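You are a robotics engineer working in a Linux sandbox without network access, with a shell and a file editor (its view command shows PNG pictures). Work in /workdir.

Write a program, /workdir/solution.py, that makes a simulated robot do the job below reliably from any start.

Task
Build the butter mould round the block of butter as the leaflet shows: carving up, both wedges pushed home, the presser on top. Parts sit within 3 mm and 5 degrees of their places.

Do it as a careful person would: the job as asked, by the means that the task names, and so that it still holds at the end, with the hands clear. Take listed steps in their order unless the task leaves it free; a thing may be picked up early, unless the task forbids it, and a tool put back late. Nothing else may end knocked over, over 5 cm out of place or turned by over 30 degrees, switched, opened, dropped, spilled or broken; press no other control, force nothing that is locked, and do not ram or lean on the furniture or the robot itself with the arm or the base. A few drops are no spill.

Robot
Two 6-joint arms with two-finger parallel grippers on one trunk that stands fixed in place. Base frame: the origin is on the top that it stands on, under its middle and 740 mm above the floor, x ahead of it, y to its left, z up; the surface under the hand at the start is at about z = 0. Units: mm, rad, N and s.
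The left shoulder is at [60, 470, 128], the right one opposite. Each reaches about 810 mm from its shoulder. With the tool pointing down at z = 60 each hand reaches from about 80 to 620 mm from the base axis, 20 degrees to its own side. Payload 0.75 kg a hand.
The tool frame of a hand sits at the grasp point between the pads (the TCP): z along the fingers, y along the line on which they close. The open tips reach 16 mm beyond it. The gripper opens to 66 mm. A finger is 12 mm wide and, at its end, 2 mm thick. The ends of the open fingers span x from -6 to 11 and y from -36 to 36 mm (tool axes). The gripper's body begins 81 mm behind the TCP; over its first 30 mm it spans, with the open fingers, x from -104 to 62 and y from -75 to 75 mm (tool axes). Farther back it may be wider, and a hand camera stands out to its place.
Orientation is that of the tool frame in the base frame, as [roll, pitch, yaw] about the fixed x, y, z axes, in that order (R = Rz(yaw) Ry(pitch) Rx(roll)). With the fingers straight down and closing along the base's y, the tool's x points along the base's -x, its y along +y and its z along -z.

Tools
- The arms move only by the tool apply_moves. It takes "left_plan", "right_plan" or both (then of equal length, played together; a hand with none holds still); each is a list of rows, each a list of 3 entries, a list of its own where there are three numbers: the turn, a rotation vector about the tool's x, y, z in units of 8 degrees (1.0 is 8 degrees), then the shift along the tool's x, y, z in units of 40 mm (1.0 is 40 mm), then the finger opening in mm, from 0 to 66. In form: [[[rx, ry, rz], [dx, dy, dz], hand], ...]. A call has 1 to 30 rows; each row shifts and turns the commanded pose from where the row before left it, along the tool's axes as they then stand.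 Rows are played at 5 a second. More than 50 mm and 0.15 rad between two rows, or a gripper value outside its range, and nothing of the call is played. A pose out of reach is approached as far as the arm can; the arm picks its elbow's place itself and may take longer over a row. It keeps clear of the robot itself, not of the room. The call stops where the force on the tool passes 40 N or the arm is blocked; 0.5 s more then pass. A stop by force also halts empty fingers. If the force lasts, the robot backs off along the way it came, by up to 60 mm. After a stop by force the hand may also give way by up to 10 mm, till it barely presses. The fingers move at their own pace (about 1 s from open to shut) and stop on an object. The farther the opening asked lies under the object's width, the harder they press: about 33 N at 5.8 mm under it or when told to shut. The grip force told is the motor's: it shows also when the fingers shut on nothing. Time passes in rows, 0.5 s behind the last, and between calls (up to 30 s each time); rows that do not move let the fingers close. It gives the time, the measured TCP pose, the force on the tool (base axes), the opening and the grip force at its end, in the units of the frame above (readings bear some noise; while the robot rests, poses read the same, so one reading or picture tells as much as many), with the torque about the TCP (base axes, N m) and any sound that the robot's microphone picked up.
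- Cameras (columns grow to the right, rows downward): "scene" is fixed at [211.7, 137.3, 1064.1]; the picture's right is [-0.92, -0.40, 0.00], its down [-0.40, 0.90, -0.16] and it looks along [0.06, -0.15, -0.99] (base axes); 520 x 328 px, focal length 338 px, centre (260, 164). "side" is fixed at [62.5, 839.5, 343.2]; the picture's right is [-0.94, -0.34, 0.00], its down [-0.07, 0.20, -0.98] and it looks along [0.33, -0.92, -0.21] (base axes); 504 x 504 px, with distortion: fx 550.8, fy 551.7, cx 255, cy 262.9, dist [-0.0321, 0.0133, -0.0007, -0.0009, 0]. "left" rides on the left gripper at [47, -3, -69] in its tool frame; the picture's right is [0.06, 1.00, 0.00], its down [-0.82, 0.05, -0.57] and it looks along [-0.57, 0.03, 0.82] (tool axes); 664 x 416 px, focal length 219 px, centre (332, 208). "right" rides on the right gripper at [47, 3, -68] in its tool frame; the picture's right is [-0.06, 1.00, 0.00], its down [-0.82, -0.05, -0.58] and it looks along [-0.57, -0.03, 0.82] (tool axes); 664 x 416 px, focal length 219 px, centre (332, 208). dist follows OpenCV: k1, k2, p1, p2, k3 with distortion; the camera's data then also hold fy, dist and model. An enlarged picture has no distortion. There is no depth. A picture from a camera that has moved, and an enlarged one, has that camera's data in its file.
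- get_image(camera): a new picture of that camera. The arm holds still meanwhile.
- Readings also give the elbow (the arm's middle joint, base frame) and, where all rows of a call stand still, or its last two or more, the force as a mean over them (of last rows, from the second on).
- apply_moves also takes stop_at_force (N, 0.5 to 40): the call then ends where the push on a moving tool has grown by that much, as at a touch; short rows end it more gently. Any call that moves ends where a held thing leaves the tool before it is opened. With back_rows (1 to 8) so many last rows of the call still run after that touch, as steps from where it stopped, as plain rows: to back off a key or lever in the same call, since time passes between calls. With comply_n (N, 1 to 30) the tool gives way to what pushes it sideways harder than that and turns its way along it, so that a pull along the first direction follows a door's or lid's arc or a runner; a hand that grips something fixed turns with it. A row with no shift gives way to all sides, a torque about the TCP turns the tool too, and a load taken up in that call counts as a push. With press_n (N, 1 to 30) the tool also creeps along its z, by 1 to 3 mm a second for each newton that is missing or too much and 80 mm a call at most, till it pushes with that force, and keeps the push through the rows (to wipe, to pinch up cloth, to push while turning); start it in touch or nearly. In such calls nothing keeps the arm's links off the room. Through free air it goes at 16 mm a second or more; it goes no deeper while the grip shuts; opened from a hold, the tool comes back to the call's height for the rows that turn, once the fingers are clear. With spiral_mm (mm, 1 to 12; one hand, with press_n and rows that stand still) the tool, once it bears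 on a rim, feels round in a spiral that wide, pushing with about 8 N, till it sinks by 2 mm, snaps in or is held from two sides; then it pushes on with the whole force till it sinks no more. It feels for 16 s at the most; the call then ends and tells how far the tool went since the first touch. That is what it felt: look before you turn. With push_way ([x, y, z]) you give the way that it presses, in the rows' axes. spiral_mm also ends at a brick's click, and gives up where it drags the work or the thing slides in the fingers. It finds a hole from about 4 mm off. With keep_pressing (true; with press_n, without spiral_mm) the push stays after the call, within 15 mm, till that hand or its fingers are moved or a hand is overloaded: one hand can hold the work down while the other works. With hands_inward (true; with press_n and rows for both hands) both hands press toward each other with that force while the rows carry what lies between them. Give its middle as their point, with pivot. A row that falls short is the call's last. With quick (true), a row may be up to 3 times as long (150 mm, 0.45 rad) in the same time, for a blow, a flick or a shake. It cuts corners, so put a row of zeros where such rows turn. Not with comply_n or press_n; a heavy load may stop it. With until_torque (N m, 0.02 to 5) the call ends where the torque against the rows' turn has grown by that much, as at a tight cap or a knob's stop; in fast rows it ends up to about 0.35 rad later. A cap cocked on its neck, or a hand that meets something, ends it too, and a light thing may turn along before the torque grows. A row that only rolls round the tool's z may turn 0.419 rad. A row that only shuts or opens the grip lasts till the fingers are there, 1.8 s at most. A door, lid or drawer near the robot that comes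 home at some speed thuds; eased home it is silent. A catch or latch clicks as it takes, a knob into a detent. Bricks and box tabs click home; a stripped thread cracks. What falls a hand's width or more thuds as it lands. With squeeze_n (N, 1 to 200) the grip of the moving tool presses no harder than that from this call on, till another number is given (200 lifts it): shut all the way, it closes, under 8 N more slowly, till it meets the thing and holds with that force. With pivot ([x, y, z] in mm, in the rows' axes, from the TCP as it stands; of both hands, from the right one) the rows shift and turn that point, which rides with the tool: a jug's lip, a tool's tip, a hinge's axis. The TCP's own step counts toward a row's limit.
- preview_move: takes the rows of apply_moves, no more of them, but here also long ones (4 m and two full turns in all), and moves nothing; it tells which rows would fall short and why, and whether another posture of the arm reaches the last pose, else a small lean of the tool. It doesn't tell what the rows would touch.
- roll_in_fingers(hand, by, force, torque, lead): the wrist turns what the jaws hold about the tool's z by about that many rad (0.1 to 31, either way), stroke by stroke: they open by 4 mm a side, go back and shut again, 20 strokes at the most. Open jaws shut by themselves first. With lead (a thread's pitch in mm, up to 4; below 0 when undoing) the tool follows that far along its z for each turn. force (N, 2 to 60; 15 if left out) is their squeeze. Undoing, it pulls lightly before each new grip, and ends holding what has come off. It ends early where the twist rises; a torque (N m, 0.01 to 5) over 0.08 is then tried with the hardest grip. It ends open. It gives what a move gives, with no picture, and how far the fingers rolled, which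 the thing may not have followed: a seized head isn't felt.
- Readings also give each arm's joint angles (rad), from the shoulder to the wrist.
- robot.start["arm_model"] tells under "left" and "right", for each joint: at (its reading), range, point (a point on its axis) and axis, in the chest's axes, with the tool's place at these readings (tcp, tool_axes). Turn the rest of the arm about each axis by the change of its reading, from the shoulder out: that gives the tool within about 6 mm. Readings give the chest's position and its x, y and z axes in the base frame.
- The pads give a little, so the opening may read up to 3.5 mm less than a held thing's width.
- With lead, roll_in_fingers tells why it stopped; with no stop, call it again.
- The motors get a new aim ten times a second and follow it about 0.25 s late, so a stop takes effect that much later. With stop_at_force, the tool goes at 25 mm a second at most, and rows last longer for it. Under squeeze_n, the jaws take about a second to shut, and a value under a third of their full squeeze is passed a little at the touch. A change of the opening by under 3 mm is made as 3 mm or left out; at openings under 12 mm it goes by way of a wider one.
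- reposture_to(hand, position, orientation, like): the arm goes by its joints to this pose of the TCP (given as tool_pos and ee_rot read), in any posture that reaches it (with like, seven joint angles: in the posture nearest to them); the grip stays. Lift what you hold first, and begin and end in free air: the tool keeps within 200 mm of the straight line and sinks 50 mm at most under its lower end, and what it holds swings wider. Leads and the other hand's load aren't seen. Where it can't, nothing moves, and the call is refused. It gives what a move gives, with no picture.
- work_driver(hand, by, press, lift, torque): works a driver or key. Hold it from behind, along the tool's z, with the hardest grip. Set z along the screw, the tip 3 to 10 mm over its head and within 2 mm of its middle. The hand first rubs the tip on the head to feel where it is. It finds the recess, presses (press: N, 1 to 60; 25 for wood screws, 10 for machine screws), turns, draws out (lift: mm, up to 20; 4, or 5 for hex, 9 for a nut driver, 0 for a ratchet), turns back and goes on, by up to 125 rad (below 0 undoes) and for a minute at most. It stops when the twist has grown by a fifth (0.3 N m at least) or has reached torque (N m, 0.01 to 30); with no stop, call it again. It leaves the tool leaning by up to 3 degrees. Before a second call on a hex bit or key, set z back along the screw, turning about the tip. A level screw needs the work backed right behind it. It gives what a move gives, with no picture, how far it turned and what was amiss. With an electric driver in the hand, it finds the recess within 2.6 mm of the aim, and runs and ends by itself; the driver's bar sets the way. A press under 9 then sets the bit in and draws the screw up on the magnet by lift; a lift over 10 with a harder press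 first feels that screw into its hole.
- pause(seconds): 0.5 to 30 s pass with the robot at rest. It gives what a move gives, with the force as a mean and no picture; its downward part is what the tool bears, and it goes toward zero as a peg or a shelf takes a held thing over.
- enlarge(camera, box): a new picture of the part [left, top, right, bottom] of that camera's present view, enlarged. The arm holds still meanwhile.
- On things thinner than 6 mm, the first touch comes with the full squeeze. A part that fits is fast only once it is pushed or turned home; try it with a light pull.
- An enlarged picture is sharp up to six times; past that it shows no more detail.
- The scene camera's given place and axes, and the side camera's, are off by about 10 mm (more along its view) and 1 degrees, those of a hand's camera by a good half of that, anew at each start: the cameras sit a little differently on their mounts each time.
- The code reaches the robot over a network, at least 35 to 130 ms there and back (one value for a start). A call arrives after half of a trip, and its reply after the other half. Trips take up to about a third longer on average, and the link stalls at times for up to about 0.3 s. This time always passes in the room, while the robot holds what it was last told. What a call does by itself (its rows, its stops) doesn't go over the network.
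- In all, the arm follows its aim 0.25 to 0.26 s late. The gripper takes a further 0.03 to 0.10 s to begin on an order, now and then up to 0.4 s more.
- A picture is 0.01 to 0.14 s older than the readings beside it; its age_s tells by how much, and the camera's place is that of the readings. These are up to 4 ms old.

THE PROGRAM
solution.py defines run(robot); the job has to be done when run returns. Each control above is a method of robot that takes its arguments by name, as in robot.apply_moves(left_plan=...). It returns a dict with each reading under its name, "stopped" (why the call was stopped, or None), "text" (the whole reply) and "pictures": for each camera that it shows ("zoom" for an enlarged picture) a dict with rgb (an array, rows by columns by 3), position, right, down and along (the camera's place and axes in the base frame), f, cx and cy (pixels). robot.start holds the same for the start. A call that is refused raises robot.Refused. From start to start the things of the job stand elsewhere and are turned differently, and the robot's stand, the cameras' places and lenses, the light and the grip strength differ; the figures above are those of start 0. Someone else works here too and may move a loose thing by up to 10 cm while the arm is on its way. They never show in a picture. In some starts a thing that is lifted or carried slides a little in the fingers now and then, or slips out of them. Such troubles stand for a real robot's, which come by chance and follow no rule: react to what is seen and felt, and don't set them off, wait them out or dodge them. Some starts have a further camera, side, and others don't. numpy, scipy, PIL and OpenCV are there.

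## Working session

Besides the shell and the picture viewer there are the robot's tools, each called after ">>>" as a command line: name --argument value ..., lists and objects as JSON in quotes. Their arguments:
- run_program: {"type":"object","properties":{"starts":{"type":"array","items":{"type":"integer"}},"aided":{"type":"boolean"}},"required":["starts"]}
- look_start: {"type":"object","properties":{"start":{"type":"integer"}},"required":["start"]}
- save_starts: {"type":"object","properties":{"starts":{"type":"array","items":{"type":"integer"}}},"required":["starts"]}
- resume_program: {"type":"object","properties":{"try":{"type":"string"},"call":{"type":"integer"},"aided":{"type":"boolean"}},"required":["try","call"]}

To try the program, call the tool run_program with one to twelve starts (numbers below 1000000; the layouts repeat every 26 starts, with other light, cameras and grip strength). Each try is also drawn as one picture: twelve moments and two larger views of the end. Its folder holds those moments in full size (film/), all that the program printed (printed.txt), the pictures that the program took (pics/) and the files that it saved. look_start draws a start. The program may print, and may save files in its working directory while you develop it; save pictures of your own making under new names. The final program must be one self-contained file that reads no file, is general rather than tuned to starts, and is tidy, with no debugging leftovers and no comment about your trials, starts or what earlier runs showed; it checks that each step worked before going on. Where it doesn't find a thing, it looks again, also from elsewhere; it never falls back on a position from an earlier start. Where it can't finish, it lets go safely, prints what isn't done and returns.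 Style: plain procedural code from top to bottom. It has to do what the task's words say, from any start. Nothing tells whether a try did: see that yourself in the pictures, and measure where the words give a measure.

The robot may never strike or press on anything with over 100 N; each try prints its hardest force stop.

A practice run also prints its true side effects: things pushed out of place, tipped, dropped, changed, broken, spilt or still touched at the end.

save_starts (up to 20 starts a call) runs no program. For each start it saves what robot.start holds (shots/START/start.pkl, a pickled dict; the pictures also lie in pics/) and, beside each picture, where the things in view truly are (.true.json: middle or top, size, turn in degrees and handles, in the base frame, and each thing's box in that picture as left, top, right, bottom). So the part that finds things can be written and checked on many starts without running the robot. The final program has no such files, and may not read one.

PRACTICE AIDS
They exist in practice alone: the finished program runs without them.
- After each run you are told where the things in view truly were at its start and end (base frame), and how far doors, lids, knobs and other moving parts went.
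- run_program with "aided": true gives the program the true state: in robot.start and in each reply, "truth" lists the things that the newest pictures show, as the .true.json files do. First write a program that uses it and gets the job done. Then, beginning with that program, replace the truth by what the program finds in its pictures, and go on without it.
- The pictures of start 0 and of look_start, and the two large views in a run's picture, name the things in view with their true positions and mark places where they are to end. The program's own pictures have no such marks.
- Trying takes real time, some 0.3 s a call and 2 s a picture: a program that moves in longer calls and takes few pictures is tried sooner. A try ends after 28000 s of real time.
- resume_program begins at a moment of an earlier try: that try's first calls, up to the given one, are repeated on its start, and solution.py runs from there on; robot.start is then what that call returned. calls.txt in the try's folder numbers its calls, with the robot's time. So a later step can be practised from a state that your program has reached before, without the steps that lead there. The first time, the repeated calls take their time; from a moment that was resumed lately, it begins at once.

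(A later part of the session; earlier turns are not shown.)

```bash
cd /workdir; cat src/50_look.py
```

```text
# ---------------------------------------------------------------- looking

# Leeways: the likely size of shifts along x, y, z and of turns about them.
GRIP_LEEWAY = (2, 0.5, 2, 0.025, 0.04, 0.015)
SWINGING = (2, 1, 2, 0.1, 0.1, 0.06)
LOOSE = (2, 2, 2, 0.03, 0.02, 0.03)
# The play of a part in its rack or in the mould.
PLAY = {
    'plate': (0.4, 0.4, 0.1, 0.002, 0.002, 0.008), 'butter': (2, 2, 1, 0.01, 0.01, 0.03),
    'side board': (0.3, 0.3, 0.1, 0.02, 0.001, 0.002), 'end board': (0.4, 0.4, 0.1, 0.01, 0.01, 0.01),
    'wedge': (0.7, 1.5, 1, 0.04, 0.02, 0.03), 'tie bar': (0.7, 0.7, 0.2, 0.01, 0.003, 0.01),
    'presser': (1, 1, 1, 0.01, 0.01, 0.01),
}
# The whole view of each hand's camera.
WHOLE = {}


def leeway(name, mm):
    """How far a thing on the table may be from where it is thought to be. The butter may rest on its slab's rim."""
    if name in FALLEN:
        return np.array([1, 1, 1, 0.015, 0.015, 0.015]) * max(mm, 2)
    return (mm, mm, 3, 0.07, 0.04, mm / 80) if name == 'butter' else (mm, mm, 0.05, 0.001, 0.001, mm / 80)


def camera_pose(picture):
    u, _, v = np.linalg.svd(np.transpose([picture['right'], picture['down'], picture['along']]))
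    return frame(u @ v, picture['position'])


def view_of(camera, picture):
    return dict(camera=camera + ' camera', rgb=np.asarray(picture['rgb'], np.float32), f=picture['f'],
                centre=np.array([picture['cx'], picture['cy']]))


def zoom_box(whole, points, margin):
    """The part of a camera's whole view that holds these points, with a margin in mm round them."""
    size = np.array(whole['rgb'].shape[1::-1])
    pixels, depth = project(whole, points)
    border = margin * whole['f'] / np.maximum(depth, 30)[:, None] + 3
    low, high = np.clip((pixels - border).min(0), 0, size), np.clip((pixels + border).max(0), 0, size)
    half = size * np.clip(max((high - low) / size), 1 / 6, 1) / 2
    middle = np.clip((low + high) / 2, half, size - half)
    return np.r_[middle - half, middle + half].round().astype(int).tolist()


def take(camera, points=None, margin=0):
    """A new picture, enlarged round the points if there are any."""
    robot = LINK['robot']
    if points is None:
        return view_of(camera, robot.get_image(camera=camera)['pictures'][camera])
    box = zoom_box(WHOLE[camera], points, margin)
    return view_of(camera, robot.enlarge(camera=camera, box=box)['pictures']['zoom'])


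def lookouts(hand, target, boxes):
    """Postures from which a hand's camera sees a point, at most two from each side."""
    for bearing in np.radians(range(0, 360, 20)):
        for rise in np.radians((30, 48)):
            for distance, lean in itertools.product((250, 310, 380), np.radians((20, 5, 40))):
                facing = shift(*target) @ rot_z(bearing)
                eye = carry(facing, distance * np.array([np.cos(rise), 0, np.sin(rise)]))
                tool = frame((facing @ rot_y(lean) @ rot_x(np.pi))[:3, :3], eye)
                q = reach(hand, tool @ shift(*-NODES[hand + ' camera']['pose'][:3, 3]))
                if q is not None and q[2] > 0.6 and clearance(hand, [q], hand_points(66), boxes)[0] > 35:
                    yield q
                    break


def wake(robot):
    """Read the start, and find out from the fingers how each hand's camera sits."""
    LINK['robot'] = robot
    note(robot.start)
    WHOLE.update({hand: view_of(hand, robot.start['pictures'][hand]) for hand in HANDS})
    put('scene camera', None, camera_pose(robot.start['pictures']['scene']))
    for hand in HANDS:
        arm, camera = ARM[hand], hand + ' camera'
        arm['aim'] = arm['q']
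        put(camera, hand, inv(world(hand)) @ camera_pose(robot.start['pictures'][hand]))
        tips = carry(world(hand), np.array([[0, y, z] for y in (-45, 45) for z in (16, -20)]))
        sights = [(take(hand, tips, 15), [hand + ' finger 1', hand + ' finger 2'])]
        motion = best_motion(sights, world(hand), steps_grid(x=(14, 1.4), y=(14, 1.4), z=(14, 2)), 1.1)
        move_node(camera, inv(motion) @ world(camera))
        fit(sights, {camera: (5, 5, 5, 0.006, 0.006, 0.006)}, (8, 5, 3, 2, 1.5, 1), {camera: NODES[camera]['home']})


def lock_on(hand, view, names, doubt):
    """Shift the hand's supposed pose so that the things roughly match its picture. Returns by how much."""
    middle, eye = corners_of(names).mean(0), world(hand + ' camera')
    way = (middle - eye[:3, 3]) / norm(middle - eye[:3, 3])
    side = np.cross(eye[:3, 1], way)
    pivot = frame(np.c_[side / norm(side), np.cross(way, side) / norm(side), way], middle)
    for extent in (doubt, doubt / 4):
        turn = min(extent / 300, 0.1)
        steps = steps_grid(x=(extent, extent / 7), y=(extent, extent / 7), z=(extent / 2, extent / 2),
                           rz=(turn, turn / 3))
        move_node(hand, inv(best_motion([(view, names)], pivot, steps, extent / 10 + 0.3)) @ world(hand))
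    return norm((carry(world(hand + ' camera') @ inv(eye), middle) - middle) @ pivot[:3, :2])


def find_slip(sights, hand, extents):
    """Shift the supposed place of a hand's load between its fingers so that it matches the pictures."""
    grip, sights = hand + ' grip', [(view, [ARM[hand]['load']]) for view, _ in sights]
    for extent in extents:
        steps = steps_grid(x=(extent, extent / 7), z=(extent, extent / 7), ry=(extent / 45, extent / 450))
        move_node(grip, best_motion(sights, world(grip), steps, extent / 10) @ world(grip))
    steps = steps_grid(x=(2, 1), y=(2, 1), z=(2, 1), rx=(0.21, 0.03))
    move_node(grip, best_motion(sights, world(grip), steps, 0.6) @ world(grip))


def hold_at(hand, part, pose):
    put(hand + ' grip', hand, PAD)
    attach(part, hand + ' grip', pose)


def by_pin(hand):
    return ARM[hand]['load'] and ARM[hand]['grasp']['width'] < 8


def see_hang(hand):
    """Find out how far a hand's load has swung down between the jaws, or rolled round the pin that they hold."""
    part = ARM[hand]['load']
    sights, pad, start, height = [(take(hand), [part])], world(hand) @ PAD, world(part), middle_of(part)[2]
    pin, best = frame(start[:3, :3], pad[:3, 3]), (0.5, start)
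    for swing, roll in itertools.product(range(-60, 61, 12), range(-100, 101, 20) if by_pin(hand) else [0]):
        hold_at(hand, part, pad @ rot_y(np.radians(swing)) @ inv(pad) @ pin @ rot_z(np.radians(roll)) @ inv(pin) @ start)
        if middle_of(part)[2] < height + 10:
            share = fit(sights, {hand + ' grip': SWINGING}, (12, 8, 4, 2, 1.5))[part] - abs(swing) / 1000
            best = max(best, (share, world(part)), key=lambda pair: pair[0])
    hold_at(hand, part, best[1])


def shake(sights, name, node, scatter):
    """Fit one thing again from several starting poses, in case it has settled on the wrong edges."""
    sights, start, fits = [(dict(view), [name]) for view, _ in sights], NODES[node]['pose'], []
    middle = shift(*carry(inv(world(node)), corners_of([name]).mean(0)))
    for size in (0, *[1] * 9):
        NODES[node]['pose'] = start @ middle @ from_steps(size * RANDOM.normal(0, scatter)) @ inv(middle)
        share = fit(sights, {node: scatter}, (4, 2.5, 1.5), {node: start})[name]
        fits.append((share - 0.03 * size, NODES[node]['pose']))
    NODES[node]['pose'] = max(fits, key=lambda pair: pair[0])[1]


def base_of(name):
    """The thing on the table, or the hand, that carries this one."""
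    while NODES[name]['parent'] is not None:
        name = NODES[name]['parent']
    return name


def look(hands, name, doubt, also=None):
    """Fit the hands, a thing and what carries it to new pictures from these hands' cameras.

    doubt is how far off, in mm, the hands may be; also names a further thing to fit.
    Returns whether the pictures show it all as expected.
    """
    base, holder = base_of(name), base_of('butter')
    NODES['butter']['solids'] = butter(ARM[holder]['gap'] if holder in HANDS else 53)
    names = list(dict.fromkeys(things(base) + (things(also) if also else [])))
    free, expected = {hand: hand_doubt(hand)[1] for hand in hands}, {}
    standing = [each for each in names if NODES[each]['parent'] is None]
    for each in names:
        if base_of(each) in HANDS:
            free[NODES[each]['parent']] = SWINGING if by_pin(base_of(each)) else GRIP_LEEWAY
        elif each == name and base == 'bed':
            free[each] = LOOSE
        elif each not in standing:
            free[each], expected[each] = PLAY[kind(each)], NODES[each]['home']
    points, landmarks = corners_of(names), things(also) if also and base in HANDS else list(names)
    if base in HANDS and base not in hands:
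        names += [base + ' finger 1', base + ' finger 2']
    sights = [(take(hand, points, doubt + 8), names) for hand in hands]
    before = {node: NODES[node]['pose'] for node in [*free, *standing]}
    best = (0, before)
    for attempt, scale in enumerate((0.5, 1, 1.6)):
        set_poses(before)
        room = 1
        if attempt or doubt > 5:
            jumps = [lock_on(hand, view, landmarks, max(doubt, 10) * scale) for hand, (view, _) in zip(hands, sights)]
            room = max(3, min(jumps) - 4)
        if attempt and base in HANDS:
            find_slip(sights, base, (45, 12, 3)[2 - attempt:])
        free |= {each: leeway(each, room) for each in standing}
        share = fit(sights, free, expected=before | expected)
        if (name in FALLEN or name not in standing) and share[name] < 0.72 and share['all'] > 0.7:
            node = name if name in free else NODES[name]['parent']
            shake(sights, name, node, free[node])
            share = fit(sights, free, (1.5, 1), before | expected)
        score = min(share[name] + 0.1, *[view['share'] for view, _ in sights])
        if score > best[0]:
            best = (score, {node: NODES[node]['pose'] for node in before})
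        if score > 0.75:
            break
    set_poses(best[1] if best[0] > 0.5 else before)
    for hand in hands:
        learn(hand, standing and base not in FALLEN and doubt > 5 and best[0] > 0.75)
    return best[0] > 0.5
```

```bash
cd /workdir; cat src/60_survey.py
```

```text
# ---------------------------------------------------------------- finding the things on the table

CELL = 4
SPOTS = np.stack(np.meshgrid(np.arange(-40, 860, CELL), np.arange(-780, 780, CELL), [TABLE_TOP],
                             indexing='ij'), -1)[:, :, 0]
# How far the tints of a stuff may stray in light and shade.
STRAY = np.array([0.33, 0.085, 0.035])
PARKED = np.array([-0.1, -0.6, 1.8, 0, 2.0, 0])
OVERVIEWS = [np.array([swing, *bends, 0, 2.05, 0]) for swing, *bends in (
    (0.7, -0.25, 1.35), (0.3, -0.6, 1.8), (0.3, 0.15, 0.95), (1.1, -0.25, 1.35), (-0.4, -0.25, 1.35), (0.8, 0.15, 0.95))]
STOCK = {
    'leaflet': {}, 'bed': {},
    'long rack': {'side board 1': shift(y=-26, z=8), 'side board 2': shift(y=26, z=8)},
    'short rack': {'end board 1': shift(y=-26, z=8), 'end board 2': shift(y=26, z=8)},
    'wedge rack': {'wedge 1': shift(x=-31, z=8), 'wedge 2': shift(x=31, z=8)},
    'butter': {}, 'plate': {}, 'presser': {}, 'tie bar 1': {}, 'tie bar 2': {},
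}


def panorama(camera, count):
    """A camera's whole view, made of count x count enlarged pictures."""
    whole = take(camera)
    size = np.array(whole['rgb'].shape[1::-1])
    view = dict(whole, f=whole['f'] * count, centre=whole['centre'] * count,
                rgb=cv2.resize(whole['rgb'], None, fx=count, fy=count))
    for corner in np.array(list(itertools.product(range(count), repeat=2))):
        box = np.r_[np.floor(size * corner / count), np.ceil(size * (corner + 1) / count)].astype(int).tolist()
        tile = view_of(camera, LINK['robot'].enlarge(camera=camera, box=box)['pictures']['zoom'])
        scale = view['f'] / tile['f']
        warp = np.c_[scale * np.eye(2), view['centre'] - 0.5 - scale * (tile['centre'] - 0.5)]
        cv2.warpAffine(tile['rgb'], warp, view['rgb'].shape[1::-1], view['rgb'], borderMode=cv2.BORDER_TRANSPARENT)
    return view


def tints_at(view, points):
    pixels = (project(view, points)[0] - 0.5).astype(np.float32)
    return np.log(cv2.remap(cv2.GaussianBlur(view['rgb'], (0, 0), 1), pixels, None, cv2.INTER_LINEAR) + 6) @ TINTS.T


def stuff_map(view):
    """For each spot and each stuff: from -1 (not that) to 1 (that), 0 where nothing can be told."""
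    pixels, depth = project(view, SPOTS)
    seen, tints = inside(view, pixels) & (depth > 50), tints_at(view, SPOTS)
    table = np.median(tints[seen & (tints[..., 1] < np.percentile(tints[seen, 1], 30))], 0)
    usual = (LOG_COLOUR - LOG_COLOUR[0]) @ TINTS.T + table
    likeness = dict(zip(STUFFS, np.exp(-0.25 * np.sum(((tints - usual[:, None, None]) / STRAY) ** 2, -1))))
    bare = cv2.erode((seen & (likeness['table'] > 0.5)).astype(np.uint8), np.ones((7, 7)))
    if bare.any():
        seen &= cv2.dilate(cv2.fillConvexPoly(bare, cv2.convexHull(cv2.findNonZero(bare)), 1), np.ones((9, 9))) > 0
    likeness['walnut'] = likeness['hole'] = likeness['walnut'] + likeness['hole']
    likeness['table'] += likeness['white'] / 2
    likeness['pin'] = 0 * bare
    share = np.stack([likeness[stuff] for stuff in STUFFS], -1)
    share /= np.maximum(share.max(-1, keepdims=True), 0.1)
    return (2 * share - 1) * (seen * (1 - share[..., STUFFS.index('black')]))[..., None]


def footprint(view, name):
    """The spots that a thing covers as this camera sees it, with their stuffs, and the spots just round them."""
    names, eye = things(name), world(view['camera'])[:3, 3]
    corners = corners_of(names)
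    shadow = eye + (corners - eye) * np.minimum(eye[2] / np.maximum(eye[2] - corners[:, 2:], 1), 4)
    cells = (shadow - SPOTS[0, 0])[:, :2] / CELL
    low, high = (cells.min(0) - 4).astype(int), (cells.max(0) + 5).astype(int)
    cells = np.mgrid[low[0]:high[0], low[1]:high[1]].reshape(2, -1).T
    stuff = cast(view, project(view, SPOTS[0, 0] + CELL * np.c_[cells, 0 * cells[:, 0]])[0], names)[2]
    away = cv2.distanceTransform((stuff == 0).reshape(high - low).astype(np.uint8), cv2.DIST_L2, 3).ravel()
    return cells[stuff > 0], stuff[stuff > 0], cells[(away > 1.2) & (away < 3.5)]


def map_values(odds, cells, stuff):
    return odds[np.clip(cells[..., 0], 0, odds.shape[0] - 1), np.clip(cells[..., 1], 0, odds.shape[1] - 1), stuff]


def slide(view, odds, name, pose, extent):
    """Shift a thing from this pose to where its colours match best. Returns the match and the new pose."""
    move_node(name, pose)
    cells, stuff, round_it = footprint(view, name)
    if not len(cells):
        return -1, pose
    step = 1 + len(cells) // 300
    shifts = np.mgrid[-extent:extent + 1, -extent:extent + 1].reshape(2, -1, 1).transpose(1, 2, 0)
    match = (map_values(odds, cells[::step] + shifts, stuff[::step]).mean(1)
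             + map_values(odds, round_it[::1 + len(round_it) // 200] + shifts, 0).mean(1)) / 2
    return match.max(), shift(*CELL * shifts[match.argmax(), 0]) @ pose


def likely_poses(view, odds, name, former):
    """The poses on the table at which a thing's colours match, best first, each with its match."""
    solids, box = [solid for each in things(name) for solid in NODES[each]['solids']], BOXES[kind(name)][0]
    size = np.sqrt((box[1] - box[0]) * (box[3] - box[2])) / CELL
    heat = odds[..., list({STUFFS.index(solid['stuff']) for solid in solids})].max(-1)
    heat = cv2.GaussianBlur(np.maximum(heat, 0), (0, 0), size / 3)
    peaks = np.argwhere((heat == cv2.dilate(heat, np.ones((int(size), int(size))))) & (heat > 0.2))
    eye, height = world(view['camera'])[:3, 3], max(box[5] for box in BOXES[kind(name)]) / 2
    turns = heading(former) + np.radians(range(-30, 31, 15) if name == 'leaflet' else range(-90, 90, 15))
    found = []
    for peak in sorted(peaks.tolist(), key=lambda cell: -heat[tuple(cell)])[:7]:
        spot = SPOTS[tuple(peak)] + (eye - SPOTS[tuple(peak)]) * height / eye[2]
        poses, extent = [shift(*spot[:2]) @ rot_z(turn) for turn in turns], int(size / 2) + 2
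        for turn in (0.13, 0.06, 0.03, 0.015, 0):
            match, pose = max((slide(view, odds, name, pose, extent) for pose in poses), key=lambda pair: pair[0])
            poses, extent = [pose @ rot_z(sign * turn) for sign in (-1, 0, 1)], 4
        found.append((match, pose))
    return sorted(found, key=lambda pair: -pair[0])


def is_carved(view, name):
    """Whether both ends of a plate's top are patterned, beyond what a peg's hole would make."""
    spots = np.stack(np.meshgrid(np.arange(22, 46), np.arange(-16, 17), [15]), -1)[:, :, 0]
    ends = [tints_at(view, carry(world(name), spots * (sign, 1, 1)))[..., 0] for sign in (-1, 1)]
    return all(np.percentile(abs(end - np.median(end)), 70) > 0.1 for end in ends)


def see_carving(views):
    """Turn the plate's model over if the pictures show the carving on its other face."""
    top, votes = world('plate'), 0
    under = top @ shift(z=15) @ rot_x(np.pi)
    for view in views:
        eye = carry(inv(top), world(view['camera'])[:3, 3])
        move_node('plate', top if eye[2] > 0 else under)
        votes += eye[2] / norm(eye) * view['marks']['good'].sum() ** 2 * (1 if is_carved(view, 'plate') else -1)
    move_node('plate', top if votes > 0 else under)


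def see_grooves(view, board):
    """Turn a side board's model round if the notches of its grooves show on its other face."""
    spots = np.array([[[x + step, y, 85] for x in (-65, 65) for step in (-2, 0, 2)] for y in (-3.5, 3.5)])
    notched, plain = tints_at(view, carry(world(board), spots))[..., 0].mean(1)
    if notched > plain:
        NODES[board].update({key: NODES[board][key] @ HALF_TURN for key in ('pose', 'home')})


def is_there(view, name):
    """Whether a picture shows a thing at or very near the place where it is thought to be."""
    former = world(name)
    share = fit([(view, things(name))], {name: leeway(name, 4)})['all']
    move_node(name, former)
    return share > 0.6


def search(view, wanted):
    """Look for these things in a picture of the table. Returns the ones that it does not show well."""
    odds = stuff_map(view)
    former = {name: world(name) for name in wanted}
    for name in wanted:
        move_node(name, NOWHERE)
    missing = []
    for name in wanted:
        unexplained = cast(view, project(view, SPOTS.reshape(-1, 3))[0])[2].reshape(SPOTS.shape[:2]) == 0
        best = (0.7 if name == 'leaflet' else 1.15, NOWHERE)
        for match, pose in likely_poses(view, odds * unexplained[..., None], name, former[name])[:3]:
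            move_node(name, pose)
            if match + 0.9 < best[0] or name in ('plate', 'presser') and is_carved(view, name) != (name == 'plate'):
                continue
            share = fit([(view, things(name))], {name: leeway(name, 6)}, (8, 6, 4, 2.5, 1.5))['all']
            if match + share > best[0]:
                best = (match + share, world(name))
        move_node(name, best[1])
        if best[1] is NOWHERE:
            missing.append(name)
        for board in things(name):
            if kind(board) == 'side board' and name == 'long rack' and name not in missing:
                see_grooves(view, board)
    for name in missing:
        move_node(name, former[name])
    return missing


def facets(name):
    """Points over the boxes of a thing, each with its face's normal times the area that it stands for."""
    rows, spacing = [], np.ptp(thing_points(name, np.eye(4)), axis=0).max() / 9
    for box, axis, side in itertools.product(BOXES[kind(name)], range(3), (0, 1)):
        low, size = np.array(box[::2]), np.ptp(np.reshape(box, (3, 2)), axis=1)
        shares = [[side] if k == axis else (np.arange(count) + 0.5) / count
                  for k, count in enumerate(np.ceil(size / spacing).astype(int))]
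        points = low + size * np.stack(np.meshgrid(*shares), -1).reshape(-1, 3)
        area = np.eye(3)[axis] * (2 * side - 1) * size.prod() / size[axis] / len(points)
        rows.append(np.c_[points, np.tile(area, (len(points), 1))])
    return np.hsplit(np.concatenate(rows), 2)


def evidence(view, part):
    """For each spot: how much better a part's colour suits it than what is known there, and how high that is."""
    odds, eye = stuff_map(view), world(view['camera'])[:3, 3]
    pixels = project(view, SPOTS.reshape(-1, 3))[0]
    depth, _, stuff = cast(view, pixels, things())
    stuff = stuff.reshape(*odds.shape[:2], 1)
    gain = odds[..., STUFFS.index(NODES[part]['solids'][0]['stuff'])] - np.take_along_axis(odds, stuff, -1)[..., 0]
    gain[stuff[..., 0] == STUFFS.index('paper')] = -0.5
    if part == 'plate':
        gain = cv2.morphologyEx(gain, cv2.MORPH_CLOSE, np.ones((7, 7)))
    return eye, np.dstack([gain, (eye[2] + depth * rays(view, pixels)[:, 2]).reshape(gain.shape)]).astype(np.float32)


def colour_match(part, maps, turns, places):
    """How well a part, with its middle at each of these places, accounts for colours that the known things do not."""
    points, areas = facets(part)
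    axes = turns.as_matrix().reshape(-1, 3, 3).transpose(0, 2, 1)
    spots, faces, total = (points - own_middle(part)) @ axes + places[:, None], areas @ axes, 0
    for eye, known in maps:
        shadow = eye + (spots - eye) * eye[2] / np.maximum(eye[2] - spots[..., 2:], 50)
        cells = ((shadow - SPOTS[0, 0])[..., 1::-1] / CELL).astype(np.float32)
        gain, height = cv2.split(cv2.remap(known, cells, None, cv2.INTER_LINEAR))
        way = (eye - places) / norm(eye - places, axis=1, keepdims=True)
        total += np.sum(gain * (spots[..., 2] > height - 4) * np.maximum(faces @ way[..., None], 0)[..., 0], 1)
    return total / norm(areas, axis=1).sum() / len(maps)


def fallen_poses(part, maps):
    """The few poses, any way up, in which a part's colour matches best: random ones, bettered in small steps."""
    corners = carry(inv(world(part)), corners_of([part])) - own_middle(part)

    def rate(turns, places):
        lowest = (corners @ turns.as_matrix().transpose(0, 2, 1))[..., 2].min(1) + places[:, 2]
        places[:, 2] -= np.minimum(lowest, 0)
        return colour_match(part, maps, turns, places) - 0.0006 * places[:, 2]

    heat = sum(np.maximum(cv2.blur(known[..., 0], (5, 5)), 0) for _, known in maps).ravel() ** 3 + 1e-9
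    heat = heat * np.exp(-(norm(SPOTS - LOST[part][:3, 3], axis=2).ravel() / 300) ** 2)
    count = 6000
    places = SPOTS.reshape(-1, 3)[RANDOM.choice(len(heat), count, p=heat / heat.sum())]
    places = places + RANDOM.normal(0, 15, (count, 3))
    turns = Rotation.from_euler('xyz', np.c_[RANDOM.integers(4, size=(count, 2)) * np.pi / 2,
                                             RANDOM.uniform(0, 2 * np.pi, count)])
    best = np.argsort(-rate(turns, places))[:150]
    for size in np.geomspace(1, 0.08, 24):
        turns, places = turns[np.repeat(best, 16)], places[np.repeat(best, 16)]
        steps = RANDOM.normal(0, size, (len(places), 6)) * (RANDOM.random((len(places), 6)) < 0.5)
        steps[::16] = 0
        turns, places = Rotation.from_rotvec(0.45 * steps[:, 3:]) * turns, places + 18 * steps[:, :3]
        rating = rate(turns, places)
        best = rating.reshape(-1, 16).argmax(1) + np.arange(0, len(places), 16)
    poses, outlines = [], []
    for k in best[np.argsort(-rating[best])]:
        outline = turns[k].apply(corners[:8]) + places[k]
        if all(norm(outline[:, None] - other, axis=2).min(1).max() > 12 for other in outlines):
            poses.append(frame(turns[k].as_matrix(), places[k]) @ shift(*-own_middle(part)))
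            outlines.append(outline)
    return poses[:6]


def turned_over(part, pose):
    """A pose and the others in which the part takes up about the same room."""
    middle, size = shift(*own_middle(part)), np.ptp(np.reshape(BOXES[kind(part)][0], (3, 2)), axis=1)
    return [pose @ middle @ frame(turn) @ inv(middle) for turn in Rotation.create_group('O').as_matrix()
            if abs(abs(turn @ size) - size).max() < 11]


def locate(part, views):
    """Look for a part that may lie any way up, and put it at the likeliest pose. Returns how well that fits."""
    FALLEN.add(part)
    guesses = [world(part), NODES[part]['origin']] + [world('bed') @ seat for seat in free_seats(kind(part))]
    move_node(part, NOWHERE)
    sights, maps = [(view, [part]) for view in views], [evidence(view, part) for view in views]

    def try_pose(pose, spreads):
        move_node(part, pose)
        share = fit(sights, {part: leeway(part, 8)}, spreads)[part]
        share += 0.02 * world(part)[2, 2] - 0.03 * max(-3 - corners_of([part])[:, 2].min(), 0)
        return dict(share=share, found=sum(view['marks']['good'].sum() for view in views), pose=world(part))

    best = max((try_pose(pose, (8, 6, 4, 2.5, 1.5)) for pose in fallen_poses(part, maps) + guesses),
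               key=lambda each: each['share'])
    best = max((try_pose(pose, (4, 2.5, 1.5)) for pose in turned_over(part, best['pose'])),
               key=lambda each: each['share'] + 0.08 * np.log(each['found'] + 1))
    move_node(part, best['pose'])
    if part == 'plate':
        see_carving(views)
    return best['share']


def in_sight():
    """The things whose places are known."""
    return [name for name in things() if world(name)[2, 3] > -500 and name not in LOST]


def get_bearings(hand, view):
    """Fit a hand's pose to a wide picture of the table. Returns whether that worked."""
    former = world(hand)
    for doubt in (70, 15):
        lock_on(hand, view, in_sight(), doubt)
    if fit([(view, in_sight())], {hand: (20, 20, 20, 0.1, 0.1, 0.1)}, (12, 8, 6, 4, 2.5))['all'] > 0.4:
        return True
    move_node(hand, former)
    return False


def close_views(part):
    """Pictures of a part from nearby, from sides as different as the free hands can get to."""
    target, ways, views = middle_of(part), [np.array([0, 0, 1])], []
    boxes = thing_boxes(in_sight())

    def way_to(hand, q):
        way = true_pose(hand, q)[:3, 3] - target
        return way / norm(way)

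    def worth(option):
        way = way_to(*option)
        hidden = distance_to(boxes, target + np.outer(range(30, 250, 10), way)[None])[0] < 0
        return norm(way - ways, axis=1).min() - hidden + RANDOM.normal(0, 0.05)

    for _ in range(3):
        options = [(hand, q) for hand in HANDS if not ARM[hand]['load']
                   for q in lookouts(hand, target, surroundings(hand))]
        if options:
            hand, q = max(options, key=worth)
            ways.append(way_to(hand, q))
            travel(hand, q)
            view = panorama(hand, 2)
            if get_bearings(hand, view):
                views.append(dict(view, camera=f'viewpoint {len(views)}'))
                put(views[-1]['camera'], None, world(view['camera']))
            park(hand)
    return views


def align_cameras(scene, views):
    """Make the scene camera and the hands agree on where the things are."""
    free = {name: leeway(name, 30) for name in in_sight() if NODES[name]['parent'] is None}
    free |= {hand: hand_doubt(hand)[1] for hand in views} | {'scene camera': (10, 10, 20, 0.017, 0.017, 0.017)}
    expected = {hand: world(hand) for hand in views} | {'scene camera': NODES['scene camera']['home']}
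    seen = {hand: view for hand, view in views.items() if get_bearings(hand, view)}
    fit([(view, in_sight()) for view in (scene, *seen.values())], free, (6, 4, 2.5, 1.5), expected)
    for hand in views:
        learn(hand, hand in seen)


def park(hand):
    if abs(ARM[hand]['q'] - PARKED).max() > 0.1:
        travel(hand, PARKED)


def survey(needed, first=False):
    """Bring the picture of the table up to date, looking from more places till the needed things are found."""
    for hand in HANDS:
        park(hand)
    scene = panorama('scene', 3)
    loose = [name for name in things() if NODES[name]['parent'] is None and name not in LOST]
    wanted = [name for name in loose if first or not is_there(scene, name)]
    for part in FALLEN.intersection(wanted):
        lose(part)
    wanted = search(scene, [name for name in wanted if name not in LOST])
    for number, posture in enumerate(OVERVIEWS):
        if not first and not LOST and not set(wanted) & set(needed):
            break
        views = {}
        for hand in HANDS:
            if not ARM[hand]['load']:
                set_fingers(hand, 66)
                travel(hand, posture)
                views[hand] = panorama(hand, 2)
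        align_cameras(scene, views)
        for view in views.values():
            wanted = search(view, wanted)
        for part in [name for name in wanted if name in needed and kind(name) in PARTS and number > 2]:
            wanted.remove(part)
            lose(part)
        guessed = [part for part in LOST if locate(part, [scene, *views.values()]) > 0.4]
        for part in list(LOST):
            if part in guessed and locate(part, [scene, *close_views(part)]) > 0.55:
                del LOST[part]
            else:
                move_node(part, NOWHERE)
        first = False
    missing = [kind(name) for name in needed if name not in in_sight() and base_of(name) not in HANDS]
    if missing:
        raise Trouble('cannot find the ' + ', the '.join(missing))
```

```bash
cd /workdir; cat src/70_plan.py
```

```text
# ---------------------------------------------------------------- how the parts go together

# For each kind of part, in the leaflet's order:
#   seats    its places on the bed
#   hover    the height over the seat at which it is clear of the whole mould
#   entry    heights over the seat at which it is lined up on its way down
#   slack    how well it has to be lined up
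#   press    how far below its seat the hand aims
#   grips    (places along it, heights, turns of the jaws, width between them)
#   squeeze  the grip force
PARTS = {
    'plate': dict(seats=[shift(z=18)], hover=58, entry=(11,), slack=1.2, press=3, squeeze=200,
                  grips=[((0, 15, 30, 42), (8,), (0,), 58)]),
    'butter': dict(seats=[shift(z=33)], hover=45, entry=(5,), slack=1.4, press=0.5, squeeze=5.5,
                   grips=[((0, 6, 12), (33, 24), (0,), 53)]),
    'side board': dict(seats=[turn @ shift(y=36, z=12) for turn in (np.eye(4), HALF_TURN)], hover=105, entry=(70, 10),
                       slack=1.6, press=3, squeeze=200, grips=[((0, 22, 44), (72,), (0,), 12)]),
    'end board': dict(seats=[shift(x=x, z=18) @ rot_z(np.pi / 2) for x in (-65, 65)], hover=110, entry=(83,),
                      slack=1.5, press=3, squeeze=200, grips=[((0, 11, 22), (68,), (0,), 10)]),
    'wedge': dict(seats=[turn @ shift(y=45, z=18.3) @ rot_x(-0.058) for turn in (np.eye(4), HALF_TURN)], hover=100,
                  entry=(83, 49), slack=1.8, press=3, squeeze=200,
                  grips=[((0,), (87, 58), (0,), 13), ((0,), (87, 50), (90,), 24)]),
    'tie bar': dict(seats=[shift(x=x, z=97) @ rot_z(np.pi / 2) for x in (-80.3, 80.3)], hover=42, entry=(23,),
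                    slack=1.2, press=3, squeeze=200, grips=[((0, 12, 24, 38), (8,), (0,), 16)]),
    'presser': dict(seats=[shift(z=77)], hover=55, entry=(23,), slack=0.8, press=0, squeeze=200,
                    grips=[((0,), (47,), (0, 45, 90, 135), 32)]),
}
# The parts that are known to sit right, each with its seat.
SEATED = {}
# The grasps that have been tried: (hand, part, the tool's pose in the part's axes).
TRIED = []


def free_seats(sort):
    return [seat for seat in PARTS[sort]['seats'] if all(apart(seat, taken)[0] > 1 for taken in SEATED.values())]


def ways_round(part, seat):
    """A side board has its grooves inward; every other part fits both ways round."""
    return [seat] if kind(part) == 'side board' else [seat, seat @ HALF_TURN]


def grasps(part):
    """The ways to hold a part, with the tool's pose in the part's axes, the most natural first."""
    found, soft = [], part == 'butter'
    for places, heights, turns, width in PARTS[kind(part)]['grips']:
        places = sorted({sign * place for place in places for sign in (-1, 1)})
        for place, height, turn, flip, lean, cant in itertools.product(
                places, heights, turns, (0, 180), range(-50, 51, 10), range(-12, 13, 6) if soft else [0]):
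            pose = shift(x=place, z=height) @ rot_z(np.radians(turn + flip)) @ rot_y(np.radians(lean))
            cost = (lean / 35) ** 2 + (place / (10 if soft else 45)) ** 2 + (heights[0] - height) / 20 + abs(cant) / 8
            found.append(dict(pose=pose @ rot_x(np.pi + np.radians(cant)) @ inv(PAD), width=width, cost=cost,
                              rough=False))
    return sorted(found, key=lambda grasp: grasp['cost'])


def rough_grasps(part):
    """Ways to take a fallen part by whatever of it can be reached, to hand it over or to set it down anew."""
    pose, middle, found = world(part), middle_of(part), []
    for box, axis, flip in itertools.product(BOXES[kind(part)], range(3), (1, -1)):
        low, size = np.array(box[::2]), np.ptp(np.reshape(box, (3, 2)), axis=1)
        closing = flip * pose[:3, axis]
        if size[axis] > 58 or abs(closing[2]) > 0.8:
            continue
        level = np.cross((0, 0, 1), closing) / norm(closing[:2])
        down = frame(np.c_[level, closing, np.cross(level, closing)])
        places = [[size[k] / 2] if k == axis or size[k] < 26 else np.linspace(10, size[k] - 10, int(size[k] / 55) * 2 + 3)
                  for k in range(3)]
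        for spot, lean in itertools.product(carry(pose, low + list(itertools.product(*places))), range(-45, 46, 15)):
            tool = shift(*spot) @ down @ rot_y(np.radians(lean)) @ inv(PAD)
            lever = norm((spot - middle)[:2]) / (10 if part == 'butter' else 60)
            found.append(dict(pose=inv(pose) @ tool, width=size[axis], rough=True,
                              cost=1 + (lean / 35) ** 2 + (closing[2] / 0.6) ** 2 + lever ** 2))
    return found


def opening_for(grasp, room):
    return min(66, grasp['width'] + 2 * room)


def strain(hand, tools, opening, boxes):
    """How awkward these tool poses are for the arm: near its limits or near things. Infinite if impossible."""
    path = [reach(hand, tool) for tool in tools]
    if any(q is None for q in path) or np.ptp(path, axis=0).max() > 1.2:
        return np.inf
    stretch = min(q[2] for q in path)
    limit = min(np.minimum(JOINT_HIGH - q, q - JOINT_LOW).min() for q in path)
    if stretch < 0.5 or limit < 0.07:
        return np.inf
    room = min(clearance(hand, path, jaw_points(opening), boxes, False).min() + 2,
               clearance(hand, path, BODY_POINTS, boxes).min() - 8)
    if room < 4:
        return np.inf
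    return (max(0, 12 - room) / 8) ** 2 + (max(0, 0.95 - stretch) / 0.35) ** 2 + (max(0, 0.2 - limit) / 0.15) ** 2


def backed(tool, distance):
    return tool @ shift(z=-distance)


def in_hand(hand):
    return inv(world(hand)) @ world(ARM[hand]['load'])


def lift_for(part):
    """How far a part has to go straight up to be clear of the things round it."""
    heights = np.arange(25, 150, 5)
    lifted = thing_points(part, world(part)) + np.outer(heights, (0, 0, 1))[:, None]
    room = distance_to(thing_boxes(name for name in things() if name != part), lifted)
    return heights[np.argmax(room > min(17, room.max() - 1))]


def staleness(hand, part, grasp):
    """A cost for being like a grasp that has led to nothing before."""
    return sum(1.5 * np.exp(-(apart(pose, grasp['pose'])[1] / 0.3) ** 2) for *who, pose in TRIED if who == [hand, part])


def takings(hand, part):
    """The grasps with which this hand can take a part, or the one with which it has it, the cheapest first.

    room is how far each jaw stays from the part on the way in. A roughly held part is lifted till it can swing down.
    """
    if base_of(part) in HANDS:
        return [dict(ARM[hand]['grasp'], pose=inv(in_hand(hand)), cost=0)] if base_of(part) == hand else []
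    boxes, clear, found = surroundings(hand, (), False), lift_for(part), []
    for grasp in grasps(part) + (rough_grasps(part) if part in FALLEN else []):
        for room in (11, 5):
            tool, opening, lift = world(part) @ grasp['pose'], opening_for(grasp, room), clear
            if grasp['rough']:
                lift = max(lift, norm(corners_of([part]) - tool[:3, 3], axis=1).max() + 30)
            sunk = max(1.5 - carry(tool, jaw_points(opening))[:, 2].min(), 0)
            tool = shift(z=sunk) @ tool
            tools = [tool, backed(tool, 25), backed(tool, 55), shift(z=lift) @ tool]
            cost = strain(hand, tools, opening, boxes) if sunk < 3 else np.inf
            if cost < np.inf:
                cost += grasp['cost'] + staleness(hand, part, grasp) + (11 - room) / 3
                found.append(dict(grasp, pose=inv(world(part)) @ tool, cost=cost, room=room, lift=lift))
                break
    return sorted(found, key=lambda grasp: grasp['cost'])


def seatings(hand, part, seat, choices, limit):
    """The ways for this hand to bring a part to a seat, as plans, the cheapest first."""
    boxes, found = surroundings(hand, [part], False), []
    hover = PARTS[kind(part)]['hover']
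    for grasp in (grasp for grasp in choices if not grasp['rough']):
        if len(found) >= limit and grasp['cost'] > found[limit - 1]['cost']:
            break
        for way in ways_round(part, seat):
            tool = world('bed') @ way @ grasp['pose']
            tools = [tool, backed(tool, 30), shift(z=hover / 2) @ tool, shift(z=hover) @ tool]
            cost = grasp['cost'] + strain(hand, tools, opening_for(grasp, 4), boxes)
            if cost < np.inf:
                found.append(dict(cost=cost, part=part, hand=hand, grasp=grasp, seat=way))
        found.sort(key=lambda plan: plan['cost'])
    return found[:limit]


def hands_apart(giving, taking):
    """The room between two hands that hold the same part."""
    boxes = hand_boxes(giving['pose'], giving['width'])
    tools = [backed(taking['pose'], distance) for distance in (0, 20, 45)]
    jaws = distance_to(boxes, np.array([carry(tool, jaw_points(taking['width'])) for tool in tools]))
    bodies = distance_to(boxes, np.array([carry(tool, BODY_POINTS) for tool in tools]))
    return min(jaws.min(), bodies.min() - 15)


def underside(giver, giving, taking):
    """The direction in a part that points down while it changes hands. On its pin it can tilt only a little."""
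    if not giving['rough']:
        return np.array([0, 0, -1.0])
    down = giving['pose'][:3, 2] + taking['pose'][:3, 2] + 1e-6
    down /= norm(down)
    if by_pin(giver):
        now = -world(ARM[giver]['load'])[2, :3]
        down = now + (down - now) * min(1, 0.35 / norm(down - now))
    return down / norm(down)


def plan_meeting(giver, part, giving, taking):
    """The best pose in the air for a part to change hands, or None."""
    taker, best = OTHER[giver], (2, None)
    tilt = Rotation.align_vectors([(0, 0, -1)], [underside(giver, giving, taking)])[0].as_matrix()
    boxes = surroundings(giver, [part], False)
    for x, y, z, turn in itertools.product((200, 300), (0, -90, 90), (110, 170, 230), np.radians(range(0, 360, 30))):
        pose = shift(x, y, z) @ rot_z(turn) @ frame(tilt)
        tool = pose @ giving['pose']
        cost = z / 400 + strain(giver, [tool, backed(tool, 45)], 40, boxes)
        if cost < best[0] and distance_to(boxes, thing_points(part, pose)[None])[0] > 40:
            others = boxes + arm_boxes(giver, reach(giver, tool))
            cost += strain(taker, [pose @ backed(taking['pose'], distance) for distance in (0, 55)], 66, others)
            if cost < best[0]:
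                best = (cost, pose)
    return best[1]


def handover_cost(giver, giving, ending):
    """The cost of both grasps, and more where a hand would have to lie nearly level."""
    down = underside(giver, giving, ending['grasp'])
    steepness = min(grasp['pose'][:3, 2] @ down for grasp in (giving, ending['grasp']))
    return 2 + giving['cost'] + ending['cost'] + (max(0.64 - steepness, 0) / 0.15) ** 2


def plan_handover(giver, part, seat, choices):
    """The best way for one hand to take a part and for the other one to bring it to a seat, or None.

    With no seat, the other hand only gets a proper hold of the part.
    """
    choices = [grasp for grasp in choices if part != 'butter' or not grasp['rough']]
    endings = [dict(cost=grasp['cost'], part=part, hand=OTHER[giver], grasp=grasp, seat=None) for grasp in grasps(part)]
    if seat is not None and choices:
        endings = seatings(OTHER[giver], part, seat, grasps(part), 160)
    pairs = sorted(itertools.product(choices[:300], endings[:300]), key=lambda pair: handover_cost(giver, *pair))[:15000]
    for giving, ending in itertools.islice((pair for pair in pairs if hands_apart(pair[0], pair[1]['grasp']) > 5), 30):
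        meeting = plan_meeting(giver, part, giving, ending['grasp'])
        if meeting is not None:
            return dict(ending, cost=handover_cost(giver, giving, ending), giving=giving, meeting=meeting)
    return None


def plan_carry(parts, seats):
    """The best way to bring one of these parts to the hardest of these seats, with one hand or with both."""
    choices = {(hand, part): takings(hand, part) for hand in HANDS for part in parts}

    def handovers(seat):
        return list(filter(None, (plan_handover(hand, part, seat, found) for (hand, part), found in choices.items())))

    best = []
    for seat in seats:
        plans = [plan for (hand, part), found in choices.items() for plan in seatings(hand, part, seat, found, 1)]
        if not plans or min(plan['cost'] for plan in plans) > 5:
            plans += handovers(seat)
        if plans:
            best.append(min(plans, key=lambda plan: plan['cost']))
    return max(best or handovers(None), key=lambda plan: plan['cost'] * (1 if best else -1), default=None)


def blind_view(hand, points):
    """What an enlarged picture of these points would be like, without taking it."""
    view = WHOLE[hand]
    box = zoom_box(view, points, 8)
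    scale = view['rgb'].shape[1] / (box[2] - box[0])
    return dict(view, f=view['f'] * scale, centre=(view['centre'] - box[:2]) * scale)


def plan_lookout(hand, part, seat, in_hand):
    """The posture from which the other hand best sees the part go into its seat, or None."""
    helper, entry = OTHER[hand], PARTS[kind(part)]['entry']
    kept = {name: dict(node) for name, node in NODES.items()}
    boxes = surroundings(helper, [part], False)
    for height in (PARTS[kind(part)]['hover'] + 10, 0, entry[-1]):
        tool = shift(z=height) @ world('bed') @ seat @ inv(in_hand)
        boxes += hand_boxes(tool, 40) + [(tool @ in_hand, BOXES[kind(part)][0])]
        if reach(hand, tool) is not None:
            boxes += arm_boxes(hand, reach(hand, tool))
    move_node(hand, tool)
    attach(part, None, tool @ in_hand)
    names = [name for name in things('bed') if name != part] + [part]
    points = corners_of(names)

    def knowledge(each):
        view = blind_view(each, points)
        marks = edge_marks(view, names, 12)
        slopes = sensitivity(view, marks, [part, hand, helper])
        return slopes.T * np.where(norm(marks['change'], axis=1) > 0.2, 1, 0.2) @ slopes

    known = knowledge(hand) + np.diag(np.tile((2 * HAND_LEEWAY) ** -2, 3))
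    best = (np.inf, None)
    for q in lookouts(helper, (tool @ in_hand)[:3, 3] * (0.5, 0.5, 1) + world('bed')[:3, 3] / 2, boxes):
        move_node(helper, true_pose(helper, q))
        doubt = np.diag(inv(known + knowledge(helper)))[:6] @ np.array([1, 1, 1, 50, 50, 50]) ** 2
        if doubt < best[0]:
            best = (doubt, q)
    NODES.update(kept)
    return best[1]
```

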